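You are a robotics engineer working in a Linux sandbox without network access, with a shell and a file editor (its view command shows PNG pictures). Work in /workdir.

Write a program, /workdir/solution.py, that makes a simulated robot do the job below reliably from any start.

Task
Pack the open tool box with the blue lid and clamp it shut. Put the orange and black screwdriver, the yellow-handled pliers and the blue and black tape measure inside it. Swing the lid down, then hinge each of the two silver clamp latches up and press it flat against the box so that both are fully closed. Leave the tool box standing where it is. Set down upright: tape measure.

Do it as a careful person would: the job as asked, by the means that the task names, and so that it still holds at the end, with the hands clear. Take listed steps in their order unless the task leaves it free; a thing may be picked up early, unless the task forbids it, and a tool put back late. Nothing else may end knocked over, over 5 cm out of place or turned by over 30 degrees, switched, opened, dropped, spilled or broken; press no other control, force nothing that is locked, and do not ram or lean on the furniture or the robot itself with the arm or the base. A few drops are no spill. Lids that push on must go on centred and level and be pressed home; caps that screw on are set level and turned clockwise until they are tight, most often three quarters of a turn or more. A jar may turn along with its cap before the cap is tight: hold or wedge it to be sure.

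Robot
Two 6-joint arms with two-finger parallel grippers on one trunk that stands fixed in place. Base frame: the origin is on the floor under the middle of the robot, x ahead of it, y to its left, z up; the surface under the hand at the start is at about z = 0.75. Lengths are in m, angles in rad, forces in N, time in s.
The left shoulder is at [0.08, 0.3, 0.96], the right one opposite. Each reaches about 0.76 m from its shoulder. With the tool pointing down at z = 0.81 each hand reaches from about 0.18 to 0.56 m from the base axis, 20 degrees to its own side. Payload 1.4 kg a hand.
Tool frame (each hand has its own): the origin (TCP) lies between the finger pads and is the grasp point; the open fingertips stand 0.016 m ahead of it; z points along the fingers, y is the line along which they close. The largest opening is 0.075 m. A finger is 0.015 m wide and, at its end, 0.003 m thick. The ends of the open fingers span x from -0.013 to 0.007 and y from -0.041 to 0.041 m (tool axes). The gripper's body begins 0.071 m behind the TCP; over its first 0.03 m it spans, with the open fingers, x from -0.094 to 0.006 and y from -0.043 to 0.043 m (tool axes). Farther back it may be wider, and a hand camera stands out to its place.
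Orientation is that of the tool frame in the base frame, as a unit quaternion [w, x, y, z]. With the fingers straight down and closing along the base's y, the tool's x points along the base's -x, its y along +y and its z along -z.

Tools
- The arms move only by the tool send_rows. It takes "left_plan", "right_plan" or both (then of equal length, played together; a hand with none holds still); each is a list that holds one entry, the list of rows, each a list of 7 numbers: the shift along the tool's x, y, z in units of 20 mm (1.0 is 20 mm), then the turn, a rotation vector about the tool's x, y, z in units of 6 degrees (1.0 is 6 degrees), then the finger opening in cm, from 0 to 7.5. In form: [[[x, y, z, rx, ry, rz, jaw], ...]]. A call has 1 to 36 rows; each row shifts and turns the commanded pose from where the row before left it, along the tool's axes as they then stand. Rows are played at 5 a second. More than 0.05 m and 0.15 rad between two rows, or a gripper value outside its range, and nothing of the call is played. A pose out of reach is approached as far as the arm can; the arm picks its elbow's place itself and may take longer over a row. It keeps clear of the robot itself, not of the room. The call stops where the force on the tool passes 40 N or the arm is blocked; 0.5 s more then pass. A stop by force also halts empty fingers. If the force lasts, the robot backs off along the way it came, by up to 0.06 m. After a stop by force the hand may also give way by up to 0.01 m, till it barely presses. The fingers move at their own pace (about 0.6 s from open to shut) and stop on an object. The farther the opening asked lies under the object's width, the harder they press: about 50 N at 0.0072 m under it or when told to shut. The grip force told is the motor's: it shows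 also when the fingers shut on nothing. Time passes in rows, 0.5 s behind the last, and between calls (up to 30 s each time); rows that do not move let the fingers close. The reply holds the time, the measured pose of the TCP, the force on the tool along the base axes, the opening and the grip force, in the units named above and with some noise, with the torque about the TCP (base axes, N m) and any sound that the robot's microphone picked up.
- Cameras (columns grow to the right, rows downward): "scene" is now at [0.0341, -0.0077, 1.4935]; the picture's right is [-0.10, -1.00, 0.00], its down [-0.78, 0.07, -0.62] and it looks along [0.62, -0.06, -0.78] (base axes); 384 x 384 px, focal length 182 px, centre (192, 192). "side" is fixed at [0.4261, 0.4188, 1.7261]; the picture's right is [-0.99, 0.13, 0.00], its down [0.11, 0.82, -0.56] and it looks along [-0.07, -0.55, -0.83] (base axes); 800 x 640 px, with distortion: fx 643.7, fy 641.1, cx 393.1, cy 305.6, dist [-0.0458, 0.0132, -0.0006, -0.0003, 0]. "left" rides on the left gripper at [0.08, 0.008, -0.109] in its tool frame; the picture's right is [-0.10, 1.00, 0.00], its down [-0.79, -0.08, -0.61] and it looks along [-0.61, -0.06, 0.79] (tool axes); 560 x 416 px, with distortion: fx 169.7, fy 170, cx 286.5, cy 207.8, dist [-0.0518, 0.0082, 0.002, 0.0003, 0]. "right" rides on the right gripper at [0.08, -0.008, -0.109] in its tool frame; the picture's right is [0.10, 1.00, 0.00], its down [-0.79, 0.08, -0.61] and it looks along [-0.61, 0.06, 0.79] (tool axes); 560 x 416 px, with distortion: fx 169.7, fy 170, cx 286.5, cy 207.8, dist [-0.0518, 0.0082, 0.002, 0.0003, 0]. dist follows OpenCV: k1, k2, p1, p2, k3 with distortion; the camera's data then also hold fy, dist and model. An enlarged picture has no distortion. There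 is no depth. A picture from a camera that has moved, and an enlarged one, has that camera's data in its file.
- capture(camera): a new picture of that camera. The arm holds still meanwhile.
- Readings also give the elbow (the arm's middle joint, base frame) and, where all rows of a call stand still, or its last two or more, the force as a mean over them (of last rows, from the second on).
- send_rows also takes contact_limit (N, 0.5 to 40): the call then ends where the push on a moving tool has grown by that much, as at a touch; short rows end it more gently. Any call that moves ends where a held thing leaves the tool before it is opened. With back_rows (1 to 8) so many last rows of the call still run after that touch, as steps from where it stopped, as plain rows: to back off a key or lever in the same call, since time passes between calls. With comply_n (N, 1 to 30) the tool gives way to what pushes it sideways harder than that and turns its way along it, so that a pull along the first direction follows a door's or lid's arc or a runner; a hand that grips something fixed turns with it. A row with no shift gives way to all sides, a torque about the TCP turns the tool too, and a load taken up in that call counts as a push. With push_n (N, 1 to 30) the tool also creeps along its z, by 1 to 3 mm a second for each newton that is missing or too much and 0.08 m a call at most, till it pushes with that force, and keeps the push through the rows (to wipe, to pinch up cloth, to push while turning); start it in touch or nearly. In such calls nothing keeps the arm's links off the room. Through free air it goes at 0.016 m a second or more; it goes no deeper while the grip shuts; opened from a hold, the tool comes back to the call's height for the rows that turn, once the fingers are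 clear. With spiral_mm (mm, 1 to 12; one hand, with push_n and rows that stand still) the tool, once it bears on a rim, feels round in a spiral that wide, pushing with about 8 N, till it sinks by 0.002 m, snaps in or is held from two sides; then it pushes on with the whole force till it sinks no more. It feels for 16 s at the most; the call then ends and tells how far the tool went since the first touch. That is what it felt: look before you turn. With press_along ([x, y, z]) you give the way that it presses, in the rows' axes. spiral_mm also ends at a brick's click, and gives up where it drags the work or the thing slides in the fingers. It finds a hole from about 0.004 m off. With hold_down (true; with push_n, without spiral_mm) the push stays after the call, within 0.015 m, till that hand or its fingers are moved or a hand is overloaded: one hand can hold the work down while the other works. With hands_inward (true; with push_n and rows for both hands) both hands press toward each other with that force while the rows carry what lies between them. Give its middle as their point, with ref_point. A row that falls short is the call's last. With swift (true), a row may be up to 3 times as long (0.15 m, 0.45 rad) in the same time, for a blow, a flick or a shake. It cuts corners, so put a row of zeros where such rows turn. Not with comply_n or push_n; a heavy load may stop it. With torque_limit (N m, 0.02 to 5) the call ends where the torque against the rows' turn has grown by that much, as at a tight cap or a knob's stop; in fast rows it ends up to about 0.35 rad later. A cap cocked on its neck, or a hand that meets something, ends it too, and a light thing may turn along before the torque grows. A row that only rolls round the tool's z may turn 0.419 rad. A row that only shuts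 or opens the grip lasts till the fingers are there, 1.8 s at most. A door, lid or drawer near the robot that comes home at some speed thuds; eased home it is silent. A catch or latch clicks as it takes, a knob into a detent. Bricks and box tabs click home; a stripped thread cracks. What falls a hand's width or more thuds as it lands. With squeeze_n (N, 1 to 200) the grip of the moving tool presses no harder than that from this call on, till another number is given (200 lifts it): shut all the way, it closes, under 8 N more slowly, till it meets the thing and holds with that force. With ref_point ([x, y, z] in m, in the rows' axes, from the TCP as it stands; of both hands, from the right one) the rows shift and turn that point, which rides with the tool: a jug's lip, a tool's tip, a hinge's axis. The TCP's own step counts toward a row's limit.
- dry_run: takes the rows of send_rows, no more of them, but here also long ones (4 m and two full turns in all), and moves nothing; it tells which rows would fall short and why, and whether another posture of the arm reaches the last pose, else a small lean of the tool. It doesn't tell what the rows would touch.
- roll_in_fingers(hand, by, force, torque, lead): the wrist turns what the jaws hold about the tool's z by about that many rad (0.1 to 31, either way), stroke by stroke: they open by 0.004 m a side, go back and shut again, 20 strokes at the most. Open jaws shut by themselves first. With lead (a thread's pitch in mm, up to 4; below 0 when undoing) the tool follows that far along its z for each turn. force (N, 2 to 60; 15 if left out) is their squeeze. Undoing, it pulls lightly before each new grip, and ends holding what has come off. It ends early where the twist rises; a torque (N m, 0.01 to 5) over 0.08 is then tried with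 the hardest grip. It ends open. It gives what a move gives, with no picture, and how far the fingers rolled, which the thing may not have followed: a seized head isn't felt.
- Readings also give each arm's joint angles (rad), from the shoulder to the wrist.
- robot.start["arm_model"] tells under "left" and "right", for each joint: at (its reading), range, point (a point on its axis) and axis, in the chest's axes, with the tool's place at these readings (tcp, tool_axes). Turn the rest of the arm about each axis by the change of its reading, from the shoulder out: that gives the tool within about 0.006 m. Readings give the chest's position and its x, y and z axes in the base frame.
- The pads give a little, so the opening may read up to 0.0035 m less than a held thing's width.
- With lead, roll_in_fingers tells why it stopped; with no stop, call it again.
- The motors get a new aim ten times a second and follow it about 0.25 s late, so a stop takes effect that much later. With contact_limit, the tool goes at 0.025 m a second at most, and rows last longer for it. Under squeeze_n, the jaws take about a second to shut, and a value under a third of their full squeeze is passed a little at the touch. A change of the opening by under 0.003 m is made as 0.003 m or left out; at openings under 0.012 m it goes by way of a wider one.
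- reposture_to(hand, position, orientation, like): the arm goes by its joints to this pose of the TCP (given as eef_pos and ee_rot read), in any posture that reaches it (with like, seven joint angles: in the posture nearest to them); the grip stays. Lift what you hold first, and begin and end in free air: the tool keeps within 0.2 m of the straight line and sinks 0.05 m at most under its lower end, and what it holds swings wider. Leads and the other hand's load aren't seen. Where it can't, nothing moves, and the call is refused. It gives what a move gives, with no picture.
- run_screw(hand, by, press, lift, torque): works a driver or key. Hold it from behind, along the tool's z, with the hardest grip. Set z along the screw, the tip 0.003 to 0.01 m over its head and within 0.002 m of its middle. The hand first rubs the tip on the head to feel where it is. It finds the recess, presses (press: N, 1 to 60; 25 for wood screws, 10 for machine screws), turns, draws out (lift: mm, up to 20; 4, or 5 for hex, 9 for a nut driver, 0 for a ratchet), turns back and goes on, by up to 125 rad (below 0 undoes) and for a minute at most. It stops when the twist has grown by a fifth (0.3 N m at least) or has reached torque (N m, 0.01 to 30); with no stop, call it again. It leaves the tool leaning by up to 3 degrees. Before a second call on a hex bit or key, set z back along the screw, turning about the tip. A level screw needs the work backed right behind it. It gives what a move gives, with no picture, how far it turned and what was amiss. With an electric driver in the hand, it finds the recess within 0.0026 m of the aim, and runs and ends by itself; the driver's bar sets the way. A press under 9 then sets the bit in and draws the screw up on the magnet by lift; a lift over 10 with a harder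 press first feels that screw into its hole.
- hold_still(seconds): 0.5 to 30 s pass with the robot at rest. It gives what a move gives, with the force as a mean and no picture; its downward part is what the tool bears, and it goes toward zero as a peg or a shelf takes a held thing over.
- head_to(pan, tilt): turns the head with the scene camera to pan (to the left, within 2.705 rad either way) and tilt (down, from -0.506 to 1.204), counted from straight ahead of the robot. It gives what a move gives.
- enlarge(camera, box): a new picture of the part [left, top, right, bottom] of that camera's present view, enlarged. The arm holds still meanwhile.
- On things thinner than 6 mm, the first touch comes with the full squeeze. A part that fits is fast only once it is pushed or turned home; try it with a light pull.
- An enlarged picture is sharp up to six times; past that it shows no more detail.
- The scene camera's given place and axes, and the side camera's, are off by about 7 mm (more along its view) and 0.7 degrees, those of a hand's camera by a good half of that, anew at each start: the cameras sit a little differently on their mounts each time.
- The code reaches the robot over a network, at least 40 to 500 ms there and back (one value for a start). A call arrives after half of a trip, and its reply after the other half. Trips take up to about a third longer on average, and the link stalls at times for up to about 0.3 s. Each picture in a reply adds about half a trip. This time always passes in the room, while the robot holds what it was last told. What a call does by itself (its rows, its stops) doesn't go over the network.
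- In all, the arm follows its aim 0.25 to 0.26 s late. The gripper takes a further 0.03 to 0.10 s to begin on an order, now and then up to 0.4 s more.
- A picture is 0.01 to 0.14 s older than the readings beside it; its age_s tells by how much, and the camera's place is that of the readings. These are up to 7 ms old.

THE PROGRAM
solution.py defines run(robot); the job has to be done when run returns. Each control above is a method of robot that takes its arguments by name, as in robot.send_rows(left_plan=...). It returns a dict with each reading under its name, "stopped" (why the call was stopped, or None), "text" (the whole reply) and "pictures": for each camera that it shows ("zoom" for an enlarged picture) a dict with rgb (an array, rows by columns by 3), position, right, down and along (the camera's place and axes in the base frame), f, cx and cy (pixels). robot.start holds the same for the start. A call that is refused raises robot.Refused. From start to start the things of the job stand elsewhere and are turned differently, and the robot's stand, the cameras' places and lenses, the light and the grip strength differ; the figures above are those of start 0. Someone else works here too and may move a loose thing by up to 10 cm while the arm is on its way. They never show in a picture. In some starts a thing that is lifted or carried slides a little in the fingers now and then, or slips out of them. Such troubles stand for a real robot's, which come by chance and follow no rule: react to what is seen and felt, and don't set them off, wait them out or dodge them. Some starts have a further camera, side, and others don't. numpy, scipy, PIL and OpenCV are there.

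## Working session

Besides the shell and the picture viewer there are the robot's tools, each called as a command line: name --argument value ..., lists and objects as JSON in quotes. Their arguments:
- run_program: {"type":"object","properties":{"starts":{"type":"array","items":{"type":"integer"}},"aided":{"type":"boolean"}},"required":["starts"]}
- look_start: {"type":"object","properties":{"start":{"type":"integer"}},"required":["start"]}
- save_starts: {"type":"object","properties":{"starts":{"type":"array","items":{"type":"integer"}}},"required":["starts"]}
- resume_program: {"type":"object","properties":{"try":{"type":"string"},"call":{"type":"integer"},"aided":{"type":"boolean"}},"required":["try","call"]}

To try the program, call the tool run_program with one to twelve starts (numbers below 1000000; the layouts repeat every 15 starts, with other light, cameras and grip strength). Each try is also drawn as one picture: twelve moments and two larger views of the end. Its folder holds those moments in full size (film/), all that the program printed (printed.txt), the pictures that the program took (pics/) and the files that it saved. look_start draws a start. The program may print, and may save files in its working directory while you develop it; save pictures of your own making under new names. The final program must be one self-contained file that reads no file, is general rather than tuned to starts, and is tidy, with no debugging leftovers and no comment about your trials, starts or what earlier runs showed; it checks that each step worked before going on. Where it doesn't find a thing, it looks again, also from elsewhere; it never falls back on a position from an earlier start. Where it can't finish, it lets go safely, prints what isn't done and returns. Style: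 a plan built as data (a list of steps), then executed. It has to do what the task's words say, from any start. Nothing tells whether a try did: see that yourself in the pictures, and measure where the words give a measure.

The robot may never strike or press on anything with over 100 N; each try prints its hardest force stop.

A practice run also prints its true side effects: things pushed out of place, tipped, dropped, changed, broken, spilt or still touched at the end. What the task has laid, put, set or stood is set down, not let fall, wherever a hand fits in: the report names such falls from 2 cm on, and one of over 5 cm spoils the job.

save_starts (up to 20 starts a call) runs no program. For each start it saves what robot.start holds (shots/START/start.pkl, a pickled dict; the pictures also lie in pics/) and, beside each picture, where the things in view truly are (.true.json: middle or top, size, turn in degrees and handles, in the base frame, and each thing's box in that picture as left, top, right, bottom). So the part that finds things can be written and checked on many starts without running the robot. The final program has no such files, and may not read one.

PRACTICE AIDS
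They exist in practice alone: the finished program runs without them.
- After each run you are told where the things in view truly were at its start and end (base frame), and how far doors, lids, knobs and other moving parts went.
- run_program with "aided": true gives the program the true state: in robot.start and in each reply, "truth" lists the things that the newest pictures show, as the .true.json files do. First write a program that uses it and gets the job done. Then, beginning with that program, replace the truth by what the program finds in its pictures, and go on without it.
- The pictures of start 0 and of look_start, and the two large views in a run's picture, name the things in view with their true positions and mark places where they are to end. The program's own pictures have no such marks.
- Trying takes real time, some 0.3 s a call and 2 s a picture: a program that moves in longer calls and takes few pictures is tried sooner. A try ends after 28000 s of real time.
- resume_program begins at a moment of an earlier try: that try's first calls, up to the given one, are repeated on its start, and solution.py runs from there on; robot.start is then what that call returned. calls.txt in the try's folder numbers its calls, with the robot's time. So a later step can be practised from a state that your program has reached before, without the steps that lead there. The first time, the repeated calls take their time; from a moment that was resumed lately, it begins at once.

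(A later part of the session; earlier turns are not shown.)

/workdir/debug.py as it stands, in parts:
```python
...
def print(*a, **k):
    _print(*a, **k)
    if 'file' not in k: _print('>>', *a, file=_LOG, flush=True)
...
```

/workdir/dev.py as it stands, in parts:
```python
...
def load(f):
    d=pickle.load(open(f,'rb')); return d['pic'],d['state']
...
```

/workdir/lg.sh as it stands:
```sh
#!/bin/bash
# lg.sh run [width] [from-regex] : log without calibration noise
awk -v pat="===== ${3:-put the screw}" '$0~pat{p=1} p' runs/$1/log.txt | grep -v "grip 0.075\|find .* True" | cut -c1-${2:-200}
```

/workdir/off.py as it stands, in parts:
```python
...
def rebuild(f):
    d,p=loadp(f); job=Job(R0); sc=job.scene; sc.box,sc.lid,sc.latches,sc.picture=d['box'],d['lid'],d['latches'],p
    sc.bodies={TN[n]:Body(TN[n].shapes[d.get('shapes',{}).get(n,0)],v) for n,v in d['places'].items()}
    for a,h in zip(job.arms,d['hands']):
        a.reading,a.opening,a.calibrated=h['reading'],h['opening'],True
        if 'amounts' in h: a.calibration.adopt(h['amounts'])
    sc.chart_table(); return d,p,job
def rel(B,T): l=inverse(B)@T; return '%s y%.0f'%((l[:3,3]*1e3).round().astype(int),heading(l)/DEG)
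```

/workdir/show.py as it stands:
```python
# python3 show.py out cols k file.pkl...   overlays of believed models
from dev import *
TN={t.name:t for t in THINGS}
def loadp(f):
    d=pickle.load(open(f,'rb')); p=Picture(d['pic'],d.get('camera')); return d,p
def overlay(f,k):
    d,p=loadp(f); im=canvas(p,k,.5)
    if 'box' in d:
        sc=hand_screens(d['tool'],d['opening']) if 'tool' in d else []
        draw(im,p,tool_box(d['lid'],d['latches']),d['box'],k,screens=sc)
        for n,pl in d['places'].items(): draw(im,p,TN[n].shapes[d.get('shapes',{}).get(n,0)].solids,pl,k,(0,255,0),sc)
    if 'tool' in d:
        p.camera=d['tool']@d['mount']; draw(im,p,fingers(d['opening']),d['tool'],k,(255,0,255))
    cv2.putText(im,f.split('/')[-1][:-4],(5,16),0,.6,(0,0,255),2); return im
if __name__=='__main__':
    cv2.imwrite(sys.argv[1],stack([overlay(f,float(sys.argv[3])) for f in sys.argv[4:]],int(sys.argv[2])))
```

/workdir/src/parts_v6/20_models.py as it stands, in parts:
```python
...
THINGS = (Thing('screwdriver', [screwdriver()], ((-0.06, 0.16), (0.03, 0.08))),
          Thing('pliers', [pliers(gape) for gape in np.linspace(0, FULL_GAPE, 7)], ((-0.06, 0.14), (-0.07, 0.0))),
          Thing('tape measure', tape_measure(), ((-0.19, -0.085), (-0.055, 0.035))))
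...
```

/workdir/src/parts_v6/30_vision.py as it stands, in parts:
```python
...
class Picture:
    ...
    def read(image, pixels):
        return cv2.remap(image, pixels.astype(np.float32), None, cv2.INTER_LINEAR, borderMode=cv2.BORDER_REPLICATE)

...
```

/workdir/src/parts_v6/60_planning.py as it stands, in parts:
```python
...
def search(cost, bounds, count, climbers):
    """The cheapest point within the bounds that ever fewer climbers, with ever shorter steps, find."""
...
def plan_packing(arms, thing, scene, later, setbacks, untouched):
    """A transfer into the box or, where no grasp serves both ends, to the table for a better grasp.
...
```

View /workdir/runs/033_start42/film.png

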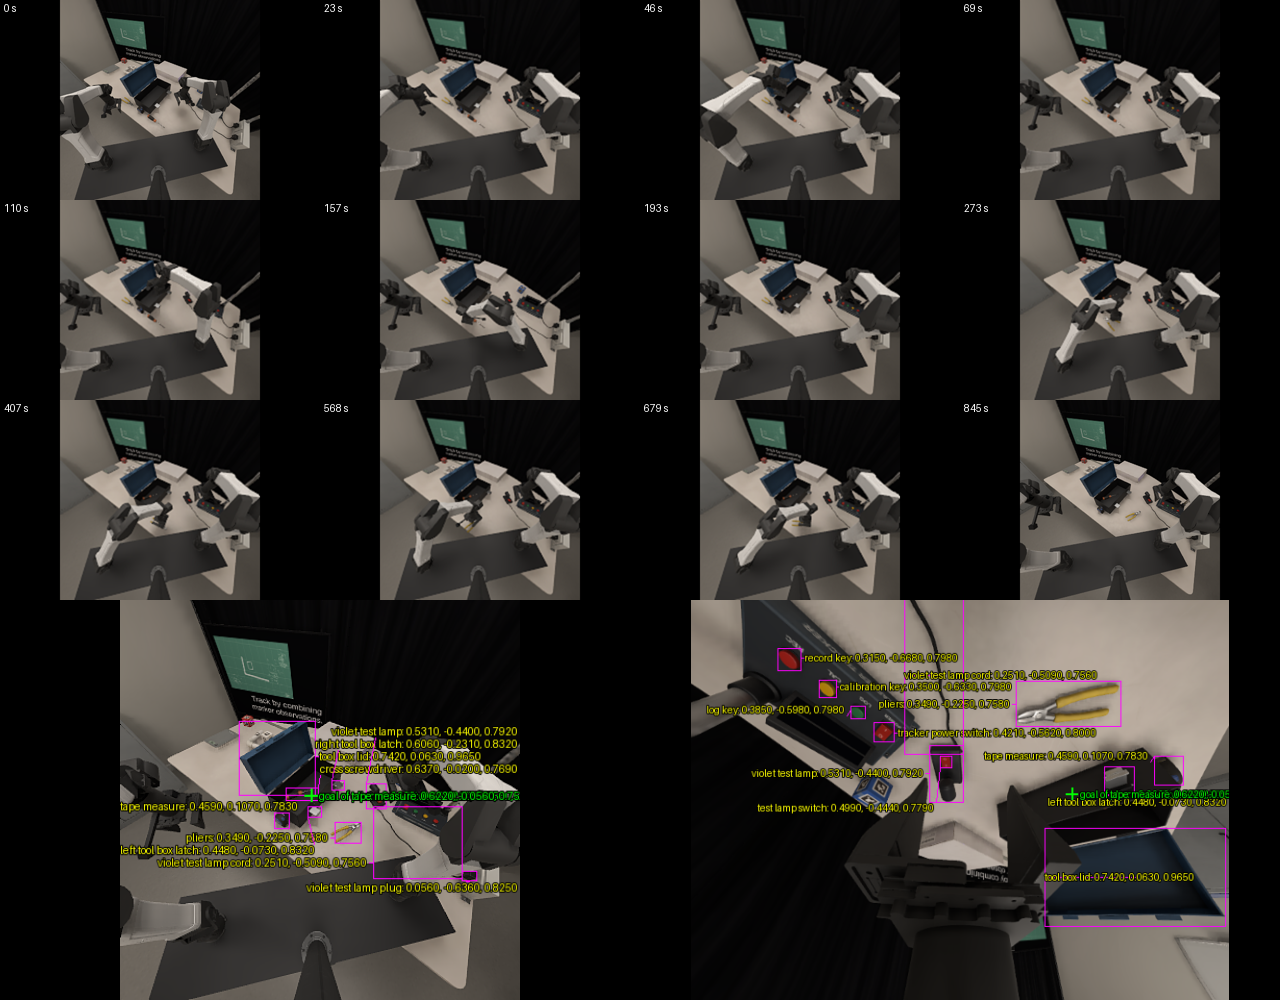

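```bash
cd /workdir && ./lg.sh 033_start42 210 | head -24; grep -h "PLAN" runs/033_start{17,33,21}/log.txt | cut -c1-150; cat off.py t.py debug.py
```

```text
[47 128s] ===== put the screwdriver in the box
[47 128s] PLAN screwdriver grip 0 right rating 1.07 z [-0.24  0.18 -0.95] y [ 0.37 -0.89 -0.27] rest [-64  55   5] y-15
[49 149s] 022_sight.pkl right sup 0.75 n 67 err [ 0.1 -0.8 -1.3] [ 0.1  0.1 -0. ] 
[49 149s]   follow True sup 0.87 n 76 0 [-233 -153    2] y-90
[52 152s] 023_sight.pkl right sup 0.79 n 61 err [ 1.3  1.2 -3.6] [-0.1  0.1 -0. ] 
[52 152s]   follow True sup 0.91 n 75 0 [-234 -150    0] y-90
[60 159s]   lowered mm [0.  1.7 2.3] deg [ 0.1 -0.1  0.4] aim-read [-2. -2. -8.] F [1.1 1.3 2.6] fz [2, 1, 2, 3, 2, 5, 8, 3]
[61 162s]   grip 0 12 -> 0.0374
[62 164s]   grip 0 200 -> 0.0322
[64 165s] 024_sight.pkl right sup 0.75 n 60 err [ 1.4  1.3 -4.3] [-0.1  0.1  0. ] INHAND off [-4. -5.  3.] tilt 5 vs 2 yaw -123 vs -112
[66 172s] 025_sight.pkl right sup 0.65 n 68 err [ 0.6 -0.6 -0.7] [-0.1  0.   0. ] INHAND off [-5. -7.  1.] tilt 18 vs 17 yaw -70 vs -59
[71 175s] 026_sight.pkl right sup 1.00 n 24 err [ 1.6  0.3 -2.5] [-0.3 -0.1 -0. ] INHAND off [-5. -7.  2.] tilt 20 vs 20 yaw -70 vs -60
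[79 182s]   lowered mm [1.9 1.4 1.9] deg [ 0.4 -0.6 -0.1] aim-read [  0.  -2. -10.] F [1.7 1.  1. ] fz [1, 0, -1, 1, 2, 4, 4, 1]
[80 184s]   grip 0.048 200 -> 0.0480
[84 195s] 027_scene.pkl box [ 0.629 -0.044] -45.2 lid 105 latches 90.0 90.0 
      TRUE box [ 0.623 -0.056] -45 | 105.0 | 90.0 | 90.0 | cros [-16  36  19] y-28 t0 | plie [-238  198    8] y-90 t1 | tape [-231   -1   33] y-90 t1
[84 195s] ===== put the pliers in the box
[84 195s] PLAN pliers grip 1 left rating 0.20 z [-0.17  0.23 -0.96] y [ 0.   -0.97 -0.23] rest [-259 -164    4] y91
[86 229s] 028_sight.pkl left sup 0.96 n 26 err [1.4 0.6 0.2] [-0. -0.  0.] 
[86 229s]   follow True sup 0.89 n 95 0 [-231  200    0] y-91
[89 232s] 029_sight.pkl left sup 0.96 n 25 err [ 1.3  1.3 -0.1] [ 0. -0.  0.] 
[89 232s]   follow True sup 0.87 n 70 0 [-232  198    5] y-92
[100 242s]   lowered mm [-0.3  0.4 -5.5] deg [-0.2  0.2  0.4] aim-read [ -1.   1. -10.] F [-0.3  0.4  2.8] fz [-1, 0, 0, -1, 1, 2, 2, 2, 4, 4, 3]
[101 245s]   grip 0 12 -> 0.0149
[45 120s] PLAN screwdriver grip 0 right rating 1.35 z [-0.56 -0.19 -0.8 ] y [ 0.21 -0.97  0.09] rest [103  48   5] y-177
[80 186s] PLAN pliers grip 1 left rating 1.10 z [-0.17  0.16 -0.97] y [ 0.02 -0.99 -0.16] rest [-241 -217    3] y133
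[121 273s] PLAN pliers grip 0 right rating 1.24 z [-0.32 -0.   -0.95] y [-0.  1. -0.] rest [24 -8  7] y164
[157 336s] PLAN tape measure grip 0 right rating 1.23 z [-0.3   0.33 -0.9 ] y [-0.   -0.94 -0.34] rest [-125  -27    4] y-84
[46 135s] PLAN screwdriver grip 0 right rating 1.01 z [ 0.05  0.33 -0.94] y [ 0.46 -0.85 -0.28] rest [-27  35   5] y-5
[79 199s] PLAN pliers grip 2 left rating 0.29 z [-0.2   0.33 -0.92] y [ 0.05 -0.94 -0.34] rest [-203 -257    0] y-76
[116 279s] PLAN pliers grip 0 left rating 0.27 z [-0. -0. -1.] y [ 0.  1. -0.] rest [-254 -211    0] y-48
[158 362s] PLAN pliers grip 0 left rating 0.25 z [ 0.71 -0.03 -0.71] y [ 0.01  1.   -0.03] rest [  9 -39   6] y4
[197 447s] PLAN tape measure grip 0 left rating 1.07 z [-0.38  0.32 -0.87] y [-0.   -0.94 -0.34] rest [-130  -28    4] y179
[46 131s] PLAN screwdriver grip 0 left rating 0.39 z [ 0.55  0.48 -0.68] y [-0.42  0.87  0.26] rest [21 27  4] y-6
[60 192s] PLAN screwdriver grip 0 right rating 0.38 z [ 0.16  0.24 -0.96] y [ 0.49 -0.86 -0.13] rest [10 34  5] y-7
[96 276s] PLAN pliers grip 0 left rating 0.53 z [ 0.03  0.07 -1.  ] y [-0.11 -0.99 -0.07] rest [-276  155    0] y-64
[133 355s] PLAN pliers grip 0 left rating 0.69 z [ 0.68 -0.02 -0.74] y [ 0.01  1.   -0.02] rest [ 16 -40   8] y3
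[171 425s] PLAN tape measure grip 0 right rating 1.37 z [ 0.    0.34 -0.94] y [-0.   -0.94 -0.34] rest [-135   -9    4] y176
# offline harness: rebuild scene/arms from a *_scene.pkl
exec(open('/workdir/show.py').read().split("if __name__")[0].replace("# python3","#"))
for f in('50_arm','60_planning','70_scene','80_job'): exec(open('/workdir/parts/%s.py'%f).read())
class R0: start=start(0)
def tbox(d):
    lid=d['truth'][('tool box lid','centre')]; ax=np.array(lid['axis']); yaw=np.arctan2(-ax[1],-ax[0])
    return pose([*lid['pivot'][:2],TABLE])@turn(Z,yaw)@shift(y=-.102)
def rebuild(f):
    d,p=loadp(f); job=Job(R0); sc=job.scene; sc.box,sc.lid,sc.latches,sc.picture=d['box'],d['lid'],d['latches'],p
    sc.bodies={TN[n]:Body(TN[n].shapes[d.get('shapes',{}).get(n,0)],v) for n,v in d['places'].items()}
    for a,h in zip(job.arms,d['hands']):
        a.reading,a.opening,a.calibrated=h['reading'],h['opening'],True
        if 'amounts' in h: a.calibration.adopt(h['amounts'])
    sc.chart_table(); return d,p,job
def rel(B,T): l=inverse(B)@T; return '%s y%.0f'%((l[:3,3]*1e3).round().astype(int),heading(l)/DEG)
# python3 t.py run[:thing] ...   offline planner test from the saved scene before that thing's step
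from off import *
import re
def before(r,what='pliers'):
    L=open('runs/%s/log.txt'%r).read(); return 'runs/%s/'%r+re.findall(r'(\d+_scene.pkl)',L[:L.index('===== put the '+what)])[-1]
def trial(job,th,tag=''):
    sc,arms=job.scene,job.arms; B=sc.box
    for n in range(3):
        b=sc.bodies[th]; t0=time.time()
        try: T=plan_packing(arms,th,sc,[t for t in THINGS if t is not th and not sc.inside(t)],[],n==0)
        except Trouble as e: print(tag,e); break
        a=T.arm; G=b.pose@T.grip.spot@T.grasp; obs=sc.obstacles(th)
        o='%s %s g%d %s r %.2f c %.2f z %s rest %s %.0fs'%(tag,th.name[:4],b.shape.grips.index(T.grip),a.side[0],T.rating,T.cost,T.grasp[:3,2].round(2),rel(B,T.release@T.load.pose),time.time()-t0)
        try:
            path=route(a,moved(G,.04*Z),moved(T.release,.04*Z),sc,T.grip.width,T.load,th); m=carry(inverse(B),T.load.carried(path).balls()[0].mean(1)); k=(m[:,0]-.4*m[:,2]).argmin()
            rm=1e3*a.room(path,obs,T.grip.width,T.load); o+=" | m%.2f r%.0f@%d (%.0f..%.0f) step %.0f far %s"%(a.margin(path).min(),rm.min(),rm.argmin(),rm[0],rm[-1],1e3*np.linalg.norm(np.diff(path[:,:3,3],axis=0),axis=1).max(),(m[k]*1e3).round().astype(int))
        except Trouble as e: o+=' | FAIL'
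        print(o,flush=True); sc.bodies[th]=Body(T.load.shape,sc.resting(T.release@T.load.pose))
        if sc.inside(th): break
if __name__=='__main__':
  for arg in sys.argv[1:]:
    r,w=(arg.split(':')+['pliers'])[:2]
    trial(rebuild(before(r,w))[2],[t for t in THINGS if t.name.startswith(w)][0],r[4:])


# ======================= development only =======================
import pickle as _pk, sys as _sys, time as _time
np.set_printoptions(precision=4, suppress=True, linewidth=200)
_D = dict(n=0, truth={}, clock=0)
def _mm(a, b):
    s, r = difference(a, b); return 'mm %s deg %s' % ((s * 1e3).round(1), (r / DEG).round(1))
def _truth(name, key='centre'):
    return _D['truth'].get((name, key))
def _tbox():
    t = _truth('tool box', 'top')
    lid = _truth('tool box lid')
    if lid is None: return None
    ax = np.array(lid['axis']); yaw = np.arctan2(-ax[1], -ax[0])
    return pose([*lid['pivot'][:2], TABLE]) @ turn(Z, yaw) @ shift(y=-.102)
def _state():
    o = []
    B = _tbox()
    if B is None: return ''
    o.append('box %s %.0f' % (B[:2, 3].round(3), heading(B) / DEG))
    for n in ('tool box lid', 'left tool box latch', 'right tool box latch'):
        if _truth(n): o.append('%.1f' % _truth(n)['now'])
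    for n in ('cross screwdriver', 'pliers', 'tape measure'):
        t = _truth(n)
        if t: o.append('%s %s y%.0f t%.0f' % (n[:4], (carry(inverse(B), t['centre'])[0] * 1e3).round().astype(int), wrap(t['yaw'] * DEG - heading(B)) / DEG, t['tilt']))
    return ' | '.join(o)
class _Proxy:
    def __init__(s, r): s.r, s.start, s.Refused = r, r.start, r.Refused; s.note(r.start)
    def note(s, rep):
        _D['clock'] = rep.get('clock', _D['clock'])
        tr = rep.get('truth') or []
        for t in (tr['things'] if isinstance(tr, dict) else tr):
            _D['truth'][t['name'], 'top' if 'top' in t else 'centre'] = t
    def __getattr__(s, name):
        def call(**k):
            rep = getattr(s.r, name)(**k); s.note(rep); _D['calls'] = _D.get('calls', 0) + 1
            if name == 'capture' or name == 'enlarge' and k['box'][2] - k['box'][0] > 70: _D['pic'] = next(iter(rep['pictures'].values()))
            if name == 'capture' and k['camera'] == 'scene': _D['whole'] = Picture(_D['pic'])
            if name == 'send_rows':
                odd = [l for l in rep['text'].splitlines() if not l.startswith(('left_', 'right_', 'clock', 'chest', 'head'))]
                odd = [l for l in odd if l.strip() and 'rows played' not in l and 'stops so far' not in l]
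                if odd and any(w in ' '.join(odd) for w in ('heard', 'reach', 'stop', 'short', 'clear', 'itself')): _log('TEXT', ' / '.join(l for l in odd if 'joints allow' not in l)[:200])
            return rep
        return call
def _wrap(cls, name, after=None, before=None):
    old = getattr(cls, name) if isinstance(cls, type) else cls[name]
    def new(*a, **k):
        if before: before(*a, **k)
        r = old(*a, **k)
        if after: after(r, *a, **k)
        return r
    if isinstance(cls, type): setattr(cls, name, new)
    else: cls[name] = new
def _keep(tag, **k):
    _D['n'] += 1; name = '%03d_%s.pkl' % (_D['n'], tag)
    _pk.dump(dict(pic=_D['pic'], truth=dict(_D['truth']), **k), open(name, 'wb')); return name
_LOG = open('log.txt', 'w')
def _log(*a): print('[%d %.0fs]' % (_D.get('calls', 0), _D['clock']), *a, file=_LOG, flush=True)
_print = print
def print(*a, **k):
    _print(*a, **k)
    if 'file' not in k: _print('>>', *a, file=_LOG, flush=True)
def _S(job): return dict(box=job.scene.box, lid=job.scene.lid, latches=dict(job.scene.latches), places={t.name: b.pose for t, b in job.scene.bodies.items()}, shapes={t.name: t.shapes.index(b.shape) for t, b in job.scene.bodies.items()})
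def _A(arm): return dict(side=arm.side, tool=arm.pose, reading=arm.reading, opening=arm.opening, mount=arm.calibration.mount, amounts=arm.calibration.amounts, load=arm.load and (_D['thing'].name, _D['thing'].shapes.index(arm.load.shape), arm.load.pose))
def _fit_done(r, *a, **k): _D['fit'] = r
_wrap(globals(), 'best_fit', _fit_done)
_wrap(globals(), 'best_of', lambda r, *a, **k: _D.update(best=r))
_wrap(Fit, '__init__', lambda r, fit, *a, **k: _D.update(last=fit))
def _inhand(arm):
    if not arm.load: return ''
    th, T = _D['thing'], _D['T']; t = _truth({'screwdriver': 'cross screwdriver'}.get(th.name, th.name))
    if not t: return ''
    exp = _tbox() @ inverse(_D['job'].scene.box) @ arm.pose @ arm.load.pose; mid = {'screwdriver': (.056, 0, .0155), 'pliers': (0, 0, .008), 'tape measure': (0, 0, .033)}[th.name]
    return 'INHAND off %s tilt %.0f vs %.0f yaw %.0f vs %.0f' % (((carry(inverse(exp), t['centre'])[0] - mid) * 1e3).round(), t['tilt'], np.arccos(exp[2, 2].clip(-1, 1)) / DEG, t['yaw'], heading(exp) / DEG)
def _sight(pic, arm, solids, frame, screens=()):
    f = _D['last']
    _log(_keep('sight', camera=pic.camera, **_A(arm), **_S(_D['job'])), arm.side, 'sup %.2f n %d' % (f.support, f.count), 'err', (arm.error[0] * 1e3).round(1), (arm.error[1] / DEG).round(1), _inhand(arm))
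def _presight(arm, *a, **k): _D['was'] = arm.pose
_wrap(Arm, 'sight', _sight)
def _learnt(r, arm, *a):
    f, n, c = _D['fit'], _D['last'], arm.calibration
    _log(_keep('learn', camera=arm.pose @ c.mount, **_A(arm), **_S(_D['job'])), arm.side, r, 'sup %.2f n %d fing %.2f n %d' % (f.support, f.count, n.support, n.count), 'chg', _mm(_D['was'], arm.pose), 'base', (c.base * 1e3).round(), 'off', (c.offsets / DEG).round(1), 'mnt', ((c.mount - arm.mount)[:3, 3] * 1e3).round(1))
_wrap(Arm, 'learn', _learnt, _presight)
def _rel(p): l = inverse(_D['job'].scene.box) @ p; return '%s y%.0f' % ((l[:3, 3] * 1e3).round().astype(int), heading(l) / DEG)
def _found(r, scene, thing, picture, screens):
    f = _D['best']; _log('  find', thing.name, r, f and 'sup %.2f n %d' % (f.support, f.count), r and (thing.shapes.index(scene.bodies[thing].shape), _rel(scene.bodies[thing].pose)))
_wrap(Scene, 'find', _found)
def _followed(r, scene, thing, picture, screens):
    f = _D['best']; _log('  follow', r, 'sup %.2f n %d' % (f.support, f.count), thing.shapes.index(scene.bodies[thing].shape), _rel(f.pose))
_wrap(Scene, 'follow', _followed)
_wrap(Scene, 'look', lambda r, scene, screens: _log(_keep('scene', camera=scene.picture.camera, hands=[_A(a) for a in _D['job'].arms], **_S(_D['job'])), 'box', scene.box[:2, 3].round(3), '%.1f lid %.0f latches %.1f %.1f' % (heading(scene.box) / DEG, scene.lid / DEG, scene.latches[-1] / DEG, scene.latches[1] / DEG), '\n      TRUE', _state()))
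def _settled(r, arm, goal, *a, **k): _log('  settle', _mm(goal, arm.pose), 'lag', (arm.lag[0] * 1e3).round())
#_wrap(Arm, 'settle', _settled)
def _lowered(r, arm, goal, **k): _log('  lowered', _mm(goal, arm.pose), 'aim-read', ((arm.aim - arm.reading)[:3, 3] * 1e3).round(), 'F', arm.force, 'fz', _D['fz'][-11:])
_wrap(Arm, 'lower', _lowered, lambda *a, **k: _D.update(fz=[]))
_wrap(Arm, 'take', lambda r, arm, rep: _D.setdefault('fz', []).append(round(arm.force[2])))
_wrap(Arm, 'grip', lambda r, arm, opening, force=200, rows=3: _log('  grip', opening, force, '-> %.4f' % arm.opening))
def _planned(T, arms, thing, scene, *a): body = scene.bodies[thing]; _D.update(T=T, thing=thing); _log('PLAN', thing.name, 'grip', body.shape.grips.index(T.grip), T.arm.side, 'rating %.2f' % T.rating, 'z', T.grasp[:3, 2].round(2), 'y', T.grasp[:3, 1].round(2), 'rest', _rel(T.release @ T.load.pose))
_wrap(globals(), 'plan_packing', _planned)
def _swept(r, arms, poses, choices, bounds, obstacles, opening):
    l = inverse(_D['job'].scene.box) @ r[1]; _log('SWEEP', r[0].side, 'rating %.2f' % r[0].rating(r[1], obstacles, opening).min(), 'z', l[0][:3, 2].round(2), l[-1][:3, 2].round(2), 'x', l[-1][:3, 0].round(2))
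_wrap(globals(), 'plan_sweep', _swept)
def _plan(plan, job):
    for st in plan:
        def act(st=st, f=st.action): _log('=====', st.title); f()
        st.action = act
_wrap(globals(), 'build_plan', _plan)
def _played(r, arm, aims, **k):
    if _D.get('lid') and _tbox() is not None:
        l = inverse(_D['job'].scene.box) @ arm.pose; g = inverse(_D['job'].scene.box) @ arm.calibration.true(arm.aim)
        _log('   at', (l[:3, 3] * 1e3).round(), 'aim-read', (difference(arm.reading, arm.aim)[0] @ _tbox()[:3, :3] * 1e3).round(), (difference(arm.reading, arm.aim)[1] @ _tbox()[:3, :3] / DEG).round(), 'F', (arm.force @ _tbox()[:3, :3]).round(), _state()[:38])
_wrap(Arm, 'play', _played)
_wrap(Job, 'shut_lid', lambda *a: _D.update(lid=0), lambda *a: _D.update(lid=1))
def _init(r, job, robot): _D['job'] = job
_wrap(Job, '__init__', _init)
_run = run
def run(robot):
    _run(_Proxy(robot)); _log('END', _state())
```

```bash
cd /workdir && export OMP_NUM_THREADS=1 OPENBLAS_NUM_THREADS=1 && cat > t41.py <<'E'
from off import *
import off
_fw=first_workable
def fw(transfers,thing,scene):
    for T in transfers[:4]: print('    ',T.arm.side,'r %.2f c %.2f'%(T.rating,T.cost),T.grasp[:3,2].round(2),rel(scene.box,T.release@T.load.pose))
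    r=_fw(transfers,thing,scene); print('   ->',r and transfers.index(r) if False else (r is not None and [i for i,t in enumerate(transfers) if t is r])); return r
off.first_workable=fw
for f in sys.argv[1:]:
    d,p,job=rebuild(f); sc=job.scene; th=THINGS[1]
    print(f,{t.name:rel(sc.box,b.pose) for t,b in sc.bodies.items()})
    plan_packing(job.arms,th,sc,[THINGS[2]],[],False)
E
python3 t41.py runs/033_start42/045_scene.pkl runs/033_start42/057_scene.pkl; cat parts/40_reach.py
```

```text
runs/033_start42/045_scene.pkl {'screwdriver': '[-58  58   4] y-31', 'tape measure': '[-231   -2    0] y-90', 'pliers': '[-240 -183    0] y-40'}
     left r 0.23 c 3.02 [ 0.7   0.07 -0.71] [  9 -53   9] y-3
     right r -0.23 c 3.45 [-0.67 -0.03 -0.74] [21  5  8] y-167
     right r 0.07 c 5.06 [-0.47 -0.13 -0.87] [43 -6  9] y172
     left r -0.35 c 9.45 [ 0.41 -0.02 -0.91] [-17 -31   8] y-39
   -> [0]
     right r 0.23 c 1.37 [-0. -0. -1.] [-165 -295    0] y-38
     left r 0.23 c 1.37 [ 0.01  0.   -1.  ] [-244 -247    0] y-65
     left r 0.23 c 1.77 [ 0.  0. -1.] [-253 -221    0] y-49
     left r 0.23 c 1.77 [ 0. -0. -1.] [-252 -199    0] y-20
   -> [0]
runs/033_start42/057_scene.pkl {'screwdriver': '[-58  58   4] y-31', 'tape measure': '[-231   -2    0] y-90', 'pliers': '[-245 -193    0] y-46'}
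     left r -0.01 c 3.14 [ 0.71 -0.02 -0.71] [  4 -37   4] y-13
     right r -0.23 c 3.48 [-0.63 -0.02 -0.78] [14  9  9] y-167
     right r -0.49 c 7.55 [-0.46 -0.1  -0.88] [44 -7  7] y179
     left r -0.20 c 7.83 [ 0.29 -0.07 -0.95] [-46 -24   9] y-44
   -> False
     right r 0.17 c 1.52 [-0.  0. -1.] [-165 -310    0] y-84
     left r 0.17 c 1.52 [-0. -0. -1.] [-246 -180    0] y-60
     right r 0.17 c 1.92 [ 0.  0. -1.] [-237 -235    0] y-77
     left r 0.17 c 1.92 [-0.  0. -1.] [-202 -236    0] y-47
   -> [0]


# ---------------------------------------------------------------------------------------------
# Reach and clearance
# ---------------------------------------------------------------------------------------------

DOWN = facing(np.zeros(3), -Z, -X)


class Kinematics:
    """Closed-form inverse kinematics of one arm, with its sizes taken from the robot's own model."""

    def __init__(self, model, chest):
        points, axes = np.array(model['point']) + chest, np.array(model['axis'])
        tool = facing(np.array(model['tcp']) + chest, *np.array(model['tool_axes'])[[2, 0]])
        wrist = points[6] + axes[6] * dot(points[5] - points[6], axes[6])
        joints = [0, 1, 3, 4, 5, 6]
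        self.base = np.append(points[0, :2], points[1, 2])
        self.shoulder = np.linalg.norm(points[1] - self.base)
        self.upper, self.fore, self.link = np.linalg.norm(np.diff([*points[[1, 3, 4]], wrist], axis=0), axis=1)
        self.wrist = carry(inverse(tool), wrist)[0]
        self.signs = np.round([axes[0, 2], -1, -1, -1, axes[5, 0], -axes[6, 2]])
        self.zeros = np.array(model['at'])[joints] - self.signs * self.solve(tool)[0]
        self.low, self.high = np.array(model['range'])[joints].T
        self.points, self.axes, self.home = points[joints], axes[joints], np.array(model['at'])[joints]

    def solve(self, tool):
        """The joints' angles, the reach to spare, and the places of elbow, forearm's end and wrist motor."""
        wrist, z = carry(tool, self.wrist)[..., 0, :], tool[..., :3, 2]
        out = unit((wrist - self.base) * [1, 1, 0])
        across = np.cross(Z, out)
        link = unit(z - dot(z, across)[..., None] * across)
        shoulder, end = self.base + self.shoulder * out, wrist - self.link * link
        far, high = dot(end - shoulder, out), (end - shoulder)[..., 2]
        span = np.hypot(far, high)
        bend = (self.upper ** 2 + span ** 2 - self.fore ** 2) / (2 * self.upper * span)
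        upper = np.arctan2(high, far) + np.arccos(np.clip(bend, -1, 1))
        fore = np.arctan2(high - self.upper * np.sin(upper), far - self.upper * np.cos(upper))
        back = np.cross(across, link)
        angles = np.stack([np.arctan2(out[..., 1], out[..., 0]), upper, wrap(fore - upper),
                           wrap(np.arctan2(link[..., 2], dot(link, out)) - fore),
                           np.arcsin(np.clip(dot(z, across), -1, 1)),
                           np.arctan2(dot(np.cross(z, back), tool[..., :3, 0]), dot(back, tool[..., :3, 0]))], -1)
        elbow = shoulder + self.upper * (np.cos(upper)[..., None] * out + np.sin(upper)[..., None] * Z)
        return angles, self.upper + self.fore - span, np.stack([elbow, end, wrist - 0.07 * back], axis=-2)

    def joints(self, tool):
        return self.zeros + self.signs * self.solve(tool)[0]

    def margin(self, tool, offsets):
        """The room to the nearest joint limit in rad, with 0.1 m of spare reach counting as about 1 rad."""
        angles, spare, _ = self.solve(tool)
        angles = self.zeros + self.signs * angles + offsets
        return np.minimum(np.minimum(angles - self.low, self.high - angles).min(axis=-1), 10 * spare - 0.06)

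    def bent(self, tool, offsets):
        """Where the tool gets to from a pose when the joints turn on by the offsets."""
        turns = self.joints(tool) - self.home
        steps = [pose(self.points) @ pose(np.zeros(3), rotation(self.axes * angles[:, None])) @ pose(-self.points)
                 for angles in (turns + offsets, turns)]
        return np.linalg.multi_dot(steps[0]) @ inverse(np.linalg.multi_dot(steps[1])) @ tool

    def balls(self, tool, opening):
        """Centres and radii of balls that cover the hand and the forearm."""
        hand = hand_balls(opening)
        mix = np.array([[0.75, 0.25, 0], [0.5, 0.5, 0], [0.25, 0.75, 0], [0, 1, 0], [0, 0, 1]])
        centres = np.concatenate([carry(tool, hand[:, :3]), mix @ self.solve(tool)[2]], axis=-2)
        return centres, np.append(hand[:, 3], [0.045, 0.045, 0.045, 0.05, 0.045])


def hand_balls(opening):
    """Rows of (x, y, z, radius) in the tool frame; the bulky parts include a margin."""
    finger = [(0.003 - 0.001 * k, opening / 2 + radius - 0.001, z, radius, 0.003 + slant)
              for k, (z, radius, slant) in enumerate([(0.013, 0.0025, 0), (0.005, 0.0035, 0.007),
                                                      (-0.005, 0.0055, 0.015), (-0.018, 0.008, 0.025),
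                                                      (-0.035, 0.011, 0.042), (-0.058, 0.015, 0.072)])]
    fingers_ = [(x, side * y, z, radius) for side in (-1, 1) for front, y, z, radius, slant in finger
                for x in np.linspace(front, -slant, 2 + int(slant / 0.022))]
    body = [(x, y, -0.083, 0.027) for x in (-0.012, -0.044, -0.076) for y in (-0.028, 0, 0.028)]
    rest = [(-0.044, 0, -0.12, 0.04), (-0.044, 0, -0.166, 0.045), (0.015, 0, -0.125, 0.02),
            (0.05, 0, -0.125, 0.02), (0.088, 0, -0.117, 0.03)]
    return np.array(fingers_ + body + rest)


class Obstacle:
    """A cuboid to keep clear of."""

    def __init__(self, frame, xs, ys, zs):
        low, high = np.array([xs, ys, zs]).T
        self.inward, self.half = inverse(frame @ pose((low + high) / 2)), (high - low) / 2

    def distance(self, points):
        beyond = np.abs(self.inward[:3, :3] @ points.reshape(-1, 3).T + self.inward[:3, 3:]) - self.half[:, None]
        distance = np.sqrt(np.sum(np.maximum(beyond, 0) ** 2, axis=0)) + np.minimum(beyond.max(axis=0), 0)
        return distance.reshape(points.shape[:-1])


PLATFORM = (-0.07, 0.17), (-0.42, 0.42), (0.815, 0.89)


def box_obstacles(box, lid, latches):
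    return [Obstacle(box, *wall) for wall in WALLS] + [
        Obstacle(box @ lid_frame(lid), (-BOX_X, BOX_X), (-0.202, 0), (0, LID_THICK)),
        Obstacle(box @ lid_frame(lid), (-0.07, 0.07), (-0.112, -0.092), (0, 0.085))] + [
        Obstacle(box @ latch_frame(side, angle), (-0.025, 0.025), (-0.023, 0.004), (-0.005, 0.052))
        for side, angle in latches.items()]


def bounding(frame, points):
    return Obstacle(frame, *zip(points.min(axis=0), points.max(axis=0)))


def body_obstacles(body):
    groups = [[solid.corners for solid in body.shape.solids if (solid.colour is None) == steel] for steel in (False, True)]
    return [bounding(body.pose, np.vstack(group)) for group in groups if group]


def clearance(centres, radii, obstacles):
    least = np.ones(centres.shape[:-2])
    for obstacle in obstacles:
        least = np.minimum(least, (obstacle.distance(centres) - radii).min(axis=-1))
    return least
```

```bash
cd /workdir && cat > t42.py <<'E'
import re,glob,numpy as np
for f in sorted(glob.glob('runs/0[23]*/log.txt')):
    L=open(f).read().split('\n')
    for i,l in enumerate(L):
        m=re.search(r'PLAN screwdriver grip 0 (\w+) rating (\S+) z \[(.*?)\] y \[(.*?)\] rest \[(.*?)\] y(\S+)',l)
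        if not m: continue
        y=np.array(m[4].split(),float); z=np.array(m[3].split(),float); tw=np.degrees(np.arctan(-y[0]/y[1]))
        j=i+1; ih=[];tr='';g=''
        while j<len(L) and '=====' not in L[j]:
            k=re.search(r'INHAND off \[(.*?)\] tilt (\S+) vs (\S+) yaw (\S+) vs (\S+)',L[j])
            if k: ih.append(round((float(k[4])-float(k[5])+180)%360-180))
            k=re.search(r'TRUE.*cros (\[.*?\] y\S+)',L[j])
            if k: tr=k[1]
            k=re.search(r'grip 0 (12|200) -> (\S+)',L[j])
            if k: g+=' '+k[2][3:]
            j+=1
        print(f[5:-8],m[1][0],m[2],'twist %4.0f lean %3.0f tilt %3.0f'%(tw,np.degrees(np.arcsin(y[2])),np.degrees(np.arcsin(z[0]))),g,ih,'plan',m[5].split()[:2],m[6],'true',tr)
E
python3 t42.py | cut -c1-150
```

```text
020_start0 r 1.19 twist   18 lean  10 tilt -40  319 349 342 [-6, -5] plan ['108', '29'] 171 true [53 59 19] y169
020_start0 r 1.23 twist   17 lean  10 tilt -38  319 349 342 [-6, -5] plan ['105', '41'] 178 true [53 59 19] y169
020_start0 r 1.15 twist    6 lean   3 tilt -39  349 342 [-6, -5] plan ['101', '47'] -175 true [53 59 19] y169
020_start0 r 1.35 twist   12 lean   4 tilt -19  349 342 [-6, -5] plan ['100', '35'] 169 true [53 59 19] y169
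020_start12 r 1.26 twist   30 lean -16 tilt  -8  350 342 [-6, -6] plan ['-44', '48'] -13 true [11 43 19] y-18
020_start12 r 1.27 twist   23 lean -15 tilt  -9  350 342 [-6, -6] plan ['-42', '51'] -11 true [11 43 19] y-18
020_start5 r 1.29 twist   -5 lean   8 tilt -36  313 308 [1, 1] plan ['48', '40'] 175 true [-4 52 19] y177
020_start6 r 0.83 twist   28 lean  11 tilt -33  308 300 316 313 [-10, -10, -7, -7] plan ['120', '-306'] 157 true [52 50 19] y167
020_start6 r 1.43 twist    2 lean   1 tilt -15  316 313 [-7, -7] plan ['105', '36'] 170 true [52 50 19] y167
020_start7 r 1.34 twist    7 lean   2 tilt -42  360 325 [-4, -4] plan ['105', '38'] 179 true [58 57 19] y177
022_start10 r 1.34 twist    1 lean   3 tilt -36  328 323 [-2, -1, -2] plan ['102', '39'] 171 true [56 53 19] y170
022_start12 r 1.06 twist    1 lean  10 tilt -38  302 297 [-1, 0, 0] plan ['42', '37'] 174 true [-7 47 19] y177
022_start6 r 0.89 twist   30 lean  12 tilt -31  286 281 [-8, -7, -7] plan ['111', '30'] 172 true [71 53 19] y167
022_start7 r 1.33 twist    6 lean  10 tilt -38  320 315 [-7, -6, -6] plan ['105', '49'] -179 true [57 60 19] y176
022_start8 r 1.34 twist    9 lean   7 tilt -41  336 317 [-8, -7, -7] plan ['107', '46'] -172 true [60 48 19] y-176
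022_start9 r 1.33 twist   11 lean   7 tilt -38  332 317 [-9, -8, -7] plan ['109', '49'] 177 true [65 69 19] y173
024_start0 r 1.20 twist   17 lean  10 tilt -38  [] plan ['100', '30'] 176 true [-317 -192   15] y-104
024_start0 r 1.10 twist   24 lean   5 tilt  22  339 336 [-6, -5, -6] plan ['-26', '32'] -7 true [29 35 19] y-3
024_start1 r 1.38 twist    5 lean   4 tilt -38  326 323 [-6, -5, -5] plan ['103', '35'] 173 true [58 55 19] y168
024_start2 r 1.37 twist   10 lean   8 tilt -41  329 315 [-6, -5, -5] plan ['109', '40'] 173 true [64 53 19] y171
024_start3 r 1.18 twist   30 lean -14 tilt  -2  372 331 [-10, -10, -9] plan ['-44', '58'] -10 true [ 8 42 19] y-21
024_start4 r 1.34 twist    4 lean   7 tilt -38  [] plan ['103', '47'] 177 true [-213 -286   15] y-91
024_start4 r 1.30 twist   12 lean  -5 tilt  -3  357 352 [-9, -8, -8] plan ['-16', '41'] -8 true [40 36 19] y-11
024_start6 r 0.51 twist   29 lean  12 tilt -33  305 300 [-10, -10, -10] plan ['92', '37'] -172 true [51 41 19] y178
025_start11 r 1.38 twist    4 lean   9 tilt -36  314 312 [-5, -4, -5] plan ['103', '40'] 174 true [56 53 19] y169
025_start13 r 1.35 twist    5 lean   6 tilt -38  324 322 [-5, -4, -4] plan ['101', '46'] 176 true [55 65 19] y175
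025_start14 r 1.17 twist    8 lean  10 tilt -43  304 299 [-9, -8, -8] plan ['72', '52'] -165 true [21 55 19] y-171
025_start21 r 0.52 twist   29 lean  13 tilt -32  307 300 [-10, -9, -9] plan ['101', '50'] -177 true [59 60 19] y175
025_start5 r 1.21 twist    5 lean   7 tilt -42  328 319 [-5, -4, -5] plan ['54', '40'] 174 true [ 9 55 19] y171
026_start11 r 1.31 twist    3 lean   5 tilt -37  324 324 000 [-5] plan ['106', '45'] -178 true [-233 -138    8] y-68
026_start11 r 1.10 twist  -23 lean -16 tilt -18  401 334 [5, 6, 6] plan ['-23', '52'] -14 true [28 43 12] y-12
026_start13 r 1.35 twist    6 lean   6 tilt -35  [] plan ['102', '48'] -178 true [-295 -271   15] y-89
026_start13 r 1.36 twist    2 lean   5 tilt  20  326 322 [-3, 3, 2, 3, 0, 0] plan ['-17', '38'] 0 true [-293 -271   15] y-88
026_start13 r 1.30 twist   -4 lean   5 tilt  24  330 324 [1, 1, 1] plan ['-16', '29'] 1 true [35 31 19] y2
026_start15 r 1.20 twist   19 lean   9 tilt -38  333 317 [-10, -6, -7] plan ['106', '37'] 172 true [65 51 19] y167
026_start18 r 1.20 twist   26 lean -16 tilt  -6  349 338 [-11, -9, -10] plan ['-40', '56'] -10 true [14 40 19] y-20
026_start20 r 1.23 twist   -4 lean   9 tilt -39  308 302 [4, 5, 4] plan ['62', '40'] 173 true [11 48 19] y179
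026_start36 r 0.37 twist   26 lean   6 tilt -38  [] plan ['102', '32'] 177 true [-231 -199   15] y-90
026_start36 r 0.44 twist   28 lean  10 tilt -35  316 310 [-8, -8, -7] plan ['102', '47'] -177 true [57 53 19] y177
027_start15 r 1.29 twist   24 lean   6 tilt -33  308 300 [-9, -9, -8] plan ['106', '31'] 171 true [63 48 19] y164
027_start27 r 1.04 twist   -6 lean  14 tilt -46  278 270 [3, 3, 3] plan ['55', '54'] 178 true [ 9 57 19] y-178
027_start35 r 1.22 twist    8 lean   7 tilt -38  300 297 000 [-9] plan ['62', '44'] 176 true [-235 -217   15] y-87
027_start35 r 1.29 twist   20 lean -16 tilt  -3  372 358 [-14, -7, -8] plan ['-16', '53'] -14 true [36 35 19] y-24
027_start51 l 0.43 twist   26 lean  14 tilt  33  [] plan ['21', '50'] 0 true [-304 -162   13] y-93
027_start51 l 0.68 twist   23 lean  -9 tilt  44  300 292 [-3, -3, -3] plan ['6', '24'] 5 true [54 25 17] y1
028_start16 r 1.33 twist    5 lean   5 tilt -38  326 323 [-7, -6, -5] plan ['101', '50'] -173 true [55 57 19] y-177
028_start17 r 1.31 twist   13 lean   6 tilt -32  [] plan ['101', '43'] 171 true [-281 -191   15] y-92
028_start17 l 1.17 twist   12 lean  13 tilt  41  367 338 [-1, -2, -2] plan ['15', '37'] -10 true [75 26 19] y-14
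028_start30 r 1.24 twist   23 lean   7 tilt -36  273 267 [-4, -4, -3] plan ['113', '29'] 177 true [76 34 19] y174
028_start66 r 0.24 twist   30 lean  -6 tilt   0  449 339 [-3, -2, -3] plan ['-23', '39'] -7 true [40 28 19] y-11
033_start17 r 1.35 twist   12 lean   5 tilt -34  313 307 [-10, -9, -8] plan ['103', '48'] -177 true [59 50 19] y175
033_start21 l 0.39 twist   26 lean  15 tilt  33  [] plan ['21', '27'] -6 true [-231 -199   15] y-89
033_start21 r 0.38 twist   30 lean  -7 tilt   9  348 338 [-1, -2, -1] plan ['10', '34'] -7 true [73 31 19] y-11
033_start33 r 1.01 twist   28 lean -16 tilt   3  362 339 [-10, -9, -10] plan ['-27', '35'] -5 true [24 27 19] y-15
033_start42 r 1.07 twist   23 lean -16 tilt -14  374 322 [-11, -11, -10] plan ['-64', '55'] -15 true [-16  36  19] y-28
```

```bash
cd /workdir && sed -e 's/PLAN screwdriver grip 0/PLAN pliers grip 0/; s/TRUE.\*cros/TRUE.*plie/' t42.py > t43.py && python3 t43.py | cut -c1-150 | grep -v '^020' | tail -42
```

```text
024_start0 r 0.88 twist    2 lean  -3 tilt  35  490 484 000 [] plan ['84', '-34'] -2 true [-249 -154    8] y127
024_start0 r 0.83 twist    2 lean  -1 tilt  29  484 480 000 [] plan ['78', '-27'] 1 true [-252 -162    8] y128
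024_start0 r 0.90 twist    5 lean   0 tilt  38  490 483 [-5, -3, -3] plan ['89', '-35'] -2 true [ 88 -42  12] y-4
024_start1 r 1.36 twist    1 lean  -2 tilt -16  459 456 [7, 7, 7] plan ['26', '-6'] 167 true [39  2 12] y173
024_start2 r 1.36 twist    1 lean  -1 tilt -13  469 465 [4, 4, 4] plan ['31', '-8'] 170 true [44  2 12] y175
024_start3 l 0.64 twist   -2 lean  -3 tilt -45  471 467 [0, 0, 1] plan ['1', '-33'] 171 true [ 16 -24  12] y173
024_start4 l 0.70 twist   -2 lean  -1 tilt -44  488 480 [5, 4, 4] plan ['4', '-41'] -173 true [  6 -34  12] y-170
024_start6 r 0.87 twist    1 lean  -1 tilt  15  491 486 [-2, 0, -1] plan ['31', '-23'] -9 true [ 25 -30  12] y-10
025_start11 l 1.08 twist    0 lean   2 tilt -44  458 451 000 [5] plan ['3', '3'] 160 true [23 10 14] y-164
025_start13 l 1.34 twist    1 lean  -0 tilt -43  480 476 000 [] plan ['11', '-25'] -168 true [-296  244    8] y-115
025_start13 l 1.19 twist    1 lean   1 tilt -44  478 476 [-1, -1, -1] plan ['11', '-24'] -176 true [ 13 -17  12] y-177
025_start14 r 0.88 twist    2 lean   1 tilt -24  474 469 [-1, -1, -2] plan ['13', '-5'] 175 true [21  8 12] y173
025_start21 r 1.38 twist   -1 lean  -1 tilt -13  485 482 [7, 7, 7] plan ['20', '-19'] -178 true [ 24 -11  12] y-170
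025_start5 l 1.02 twist    1 lean  -1 tilt -40  472 464 [-1, -1, -1] plan ['-221', '-245'] 158 true [-205 -242    8] y157
025_start5 r 0.96 twist   -3 lean  -1 tilt -25  481 475 [4, 5, 4] plan ['4', '-10'] 167 true [12  1 12] y171
026_start11 r 0.65 twist   -1 lean   0 tilt -18  454 451 [10, 10, 10] plan ['4', '-20'] 171 true [ 17 -13  12] y-179
026_start13 r 0.36 twist    1 lean  -1 tilt -17  512 508 [-1, -1, -1] plan ['78', '-13'] 179 true [81 -1 12] y179
026_start18 l 0.59 twist    8 lean   0 tilt  44  [] plan ['0', '-31'] -0 true [-129 -355    8] y23
026_start18 r 0.50 twist   -0 lean  -4 tilt -32  475 468 [5, 5, 6] plan ['3', '-19'] 165 true [11 -7 12] y171
026_start20 r 0.77 twist    5 lean  -1 tilt  29  536 528 [-4, -3, -4] plan ['8', '-16'] -12 true [  6 -21  12] y-16
026_start36 r 1.20 twist   -1 lean   1 tilt  -1  525 519 [0, 1, 0] plan ['31', '-19'] -16 true [ 25 -24  12] y-17
027_start15 r 1.15 twist    3 lean  -3 tilt -22  500 494 [-2, -2, -1] plan ['14', '-6'] 160 true [25  4 12] y158
027_start27 r 0.82 twist    1 lean  -2 tilt  17  531 526 [1, 1, 1] plan ['8', '-1'] -6 true [ 8 -5 12] y-6
027_start35 r 0.92 twist    2 lean  -1 tilt -29  468 462 [3, 5, 4] plan ['2', '-17'] 163 true [16 -8 12] y170
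028_start16 r 0.96 twist   -3 lean  -1 tilt -16  512 508 000 [3] plan ['24', '-5'] 171 true [-202 -231    8] y140
028_start16 l 0.96 twist   -2 lean  -2 tilt -45  510 505 [1, 1, 1] plan ['1', '-33'] -167 true [  4 -26  12] y-167
028_start17 r 0.65 twist    5 lean  -4 tilt  32  546 462 [-11, -10, -10] plan ['5', '-28'] -1 true [ -6 -36  12] y-12
028_start30 r 0.98 twist   -4 lean  -3 tilt -35  512 508 [4, 4, 4] plan ['15', '-30'] 175 true [ 20 -24  12] y178
028_start66 l 0.53 twist   -6 lean  -3 tilt   2  515 511 [4, 4, 4] plan ['-304', '143'] -88 true [-308  150    8] y-84
028_start66 r 0.41 twist   -6 lean  -2 tilt -29  515 511 [6, 5, 5] plan ['64', '-41'] 174 true [ 69 -35  12] y179
033_start17 r 1.24 twist    0 lean  -0 tilt -19  483 481 [4, 5, 5] plan ['24', '-8'] 164 true [31  0 12] y169
033_start21 l 0.53 twist   -6 lean  -4 tilt   2  526 518 [7, 6, 6] plan ['-276', '155'] -64 true [-286  157    8] y-58
033_start21 l 0.69 twist   -1 lean  -1 tilt  43  523 518 [-1, -1, -1] plan ['16', '-40'] 3 true [ 16 -49  12] y3
033_start33 l 0.27 twist   -0 lean  -0 tilt  -0  486 480 [5, 4, 3] plan ['-254', '-211'] -48 true [-257 -211    8] y-45
033_start33 l 0.25 twist   -1 lean  -2 tilt  45  525 522 [-2, -3, -2] plan ['9', '-39'] 4 true [ 14 -45  12] y1
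033_start42 l 0.16 twist   -1 lean   1 tilt   5  494 490 [7, 6, 6] plan ['-234', '-249'] -92 true [-241 -238    8] y-86
033_start42 l 0.20 twist    0 lean  -0 tilt  -0  512 509 [1, 1, 1] plan ['-242', '-183'] -40 true [-243 -184    8] y-39
033_start42 r 0.19 twist    0 lean  -1 tilt  -3  517 514 [-1, -1, -2] plan ['-260', '-200'] -10 true [-267 -202    8] y-12
033_start42 l 0.25 twist    0 lean   0 tilt   0  520 516 [2, 2, 1] plan ['-246', '-192'] -46 true [-245 -195    8] y-45
033_start42 l 0.20 twist    0 lean   0 tilt  -0  512 508 [1, 1, 1] plan ['-222', '-254'] -59 true [-226 -254    8] y-59
033_start42 l 0.18 twist    0 lean   0 tilt  -0  520 515 [1, 1, 1] plan ['-220', '-262'] -68 true [-223 -261    8] y-67
033_start42 r 0.25 twist    0 lean   0 tilt   0  517 514 [-1, 0, 0] plan ['-65', '-311'] -26 true [ -74 -313    8] y-26
```

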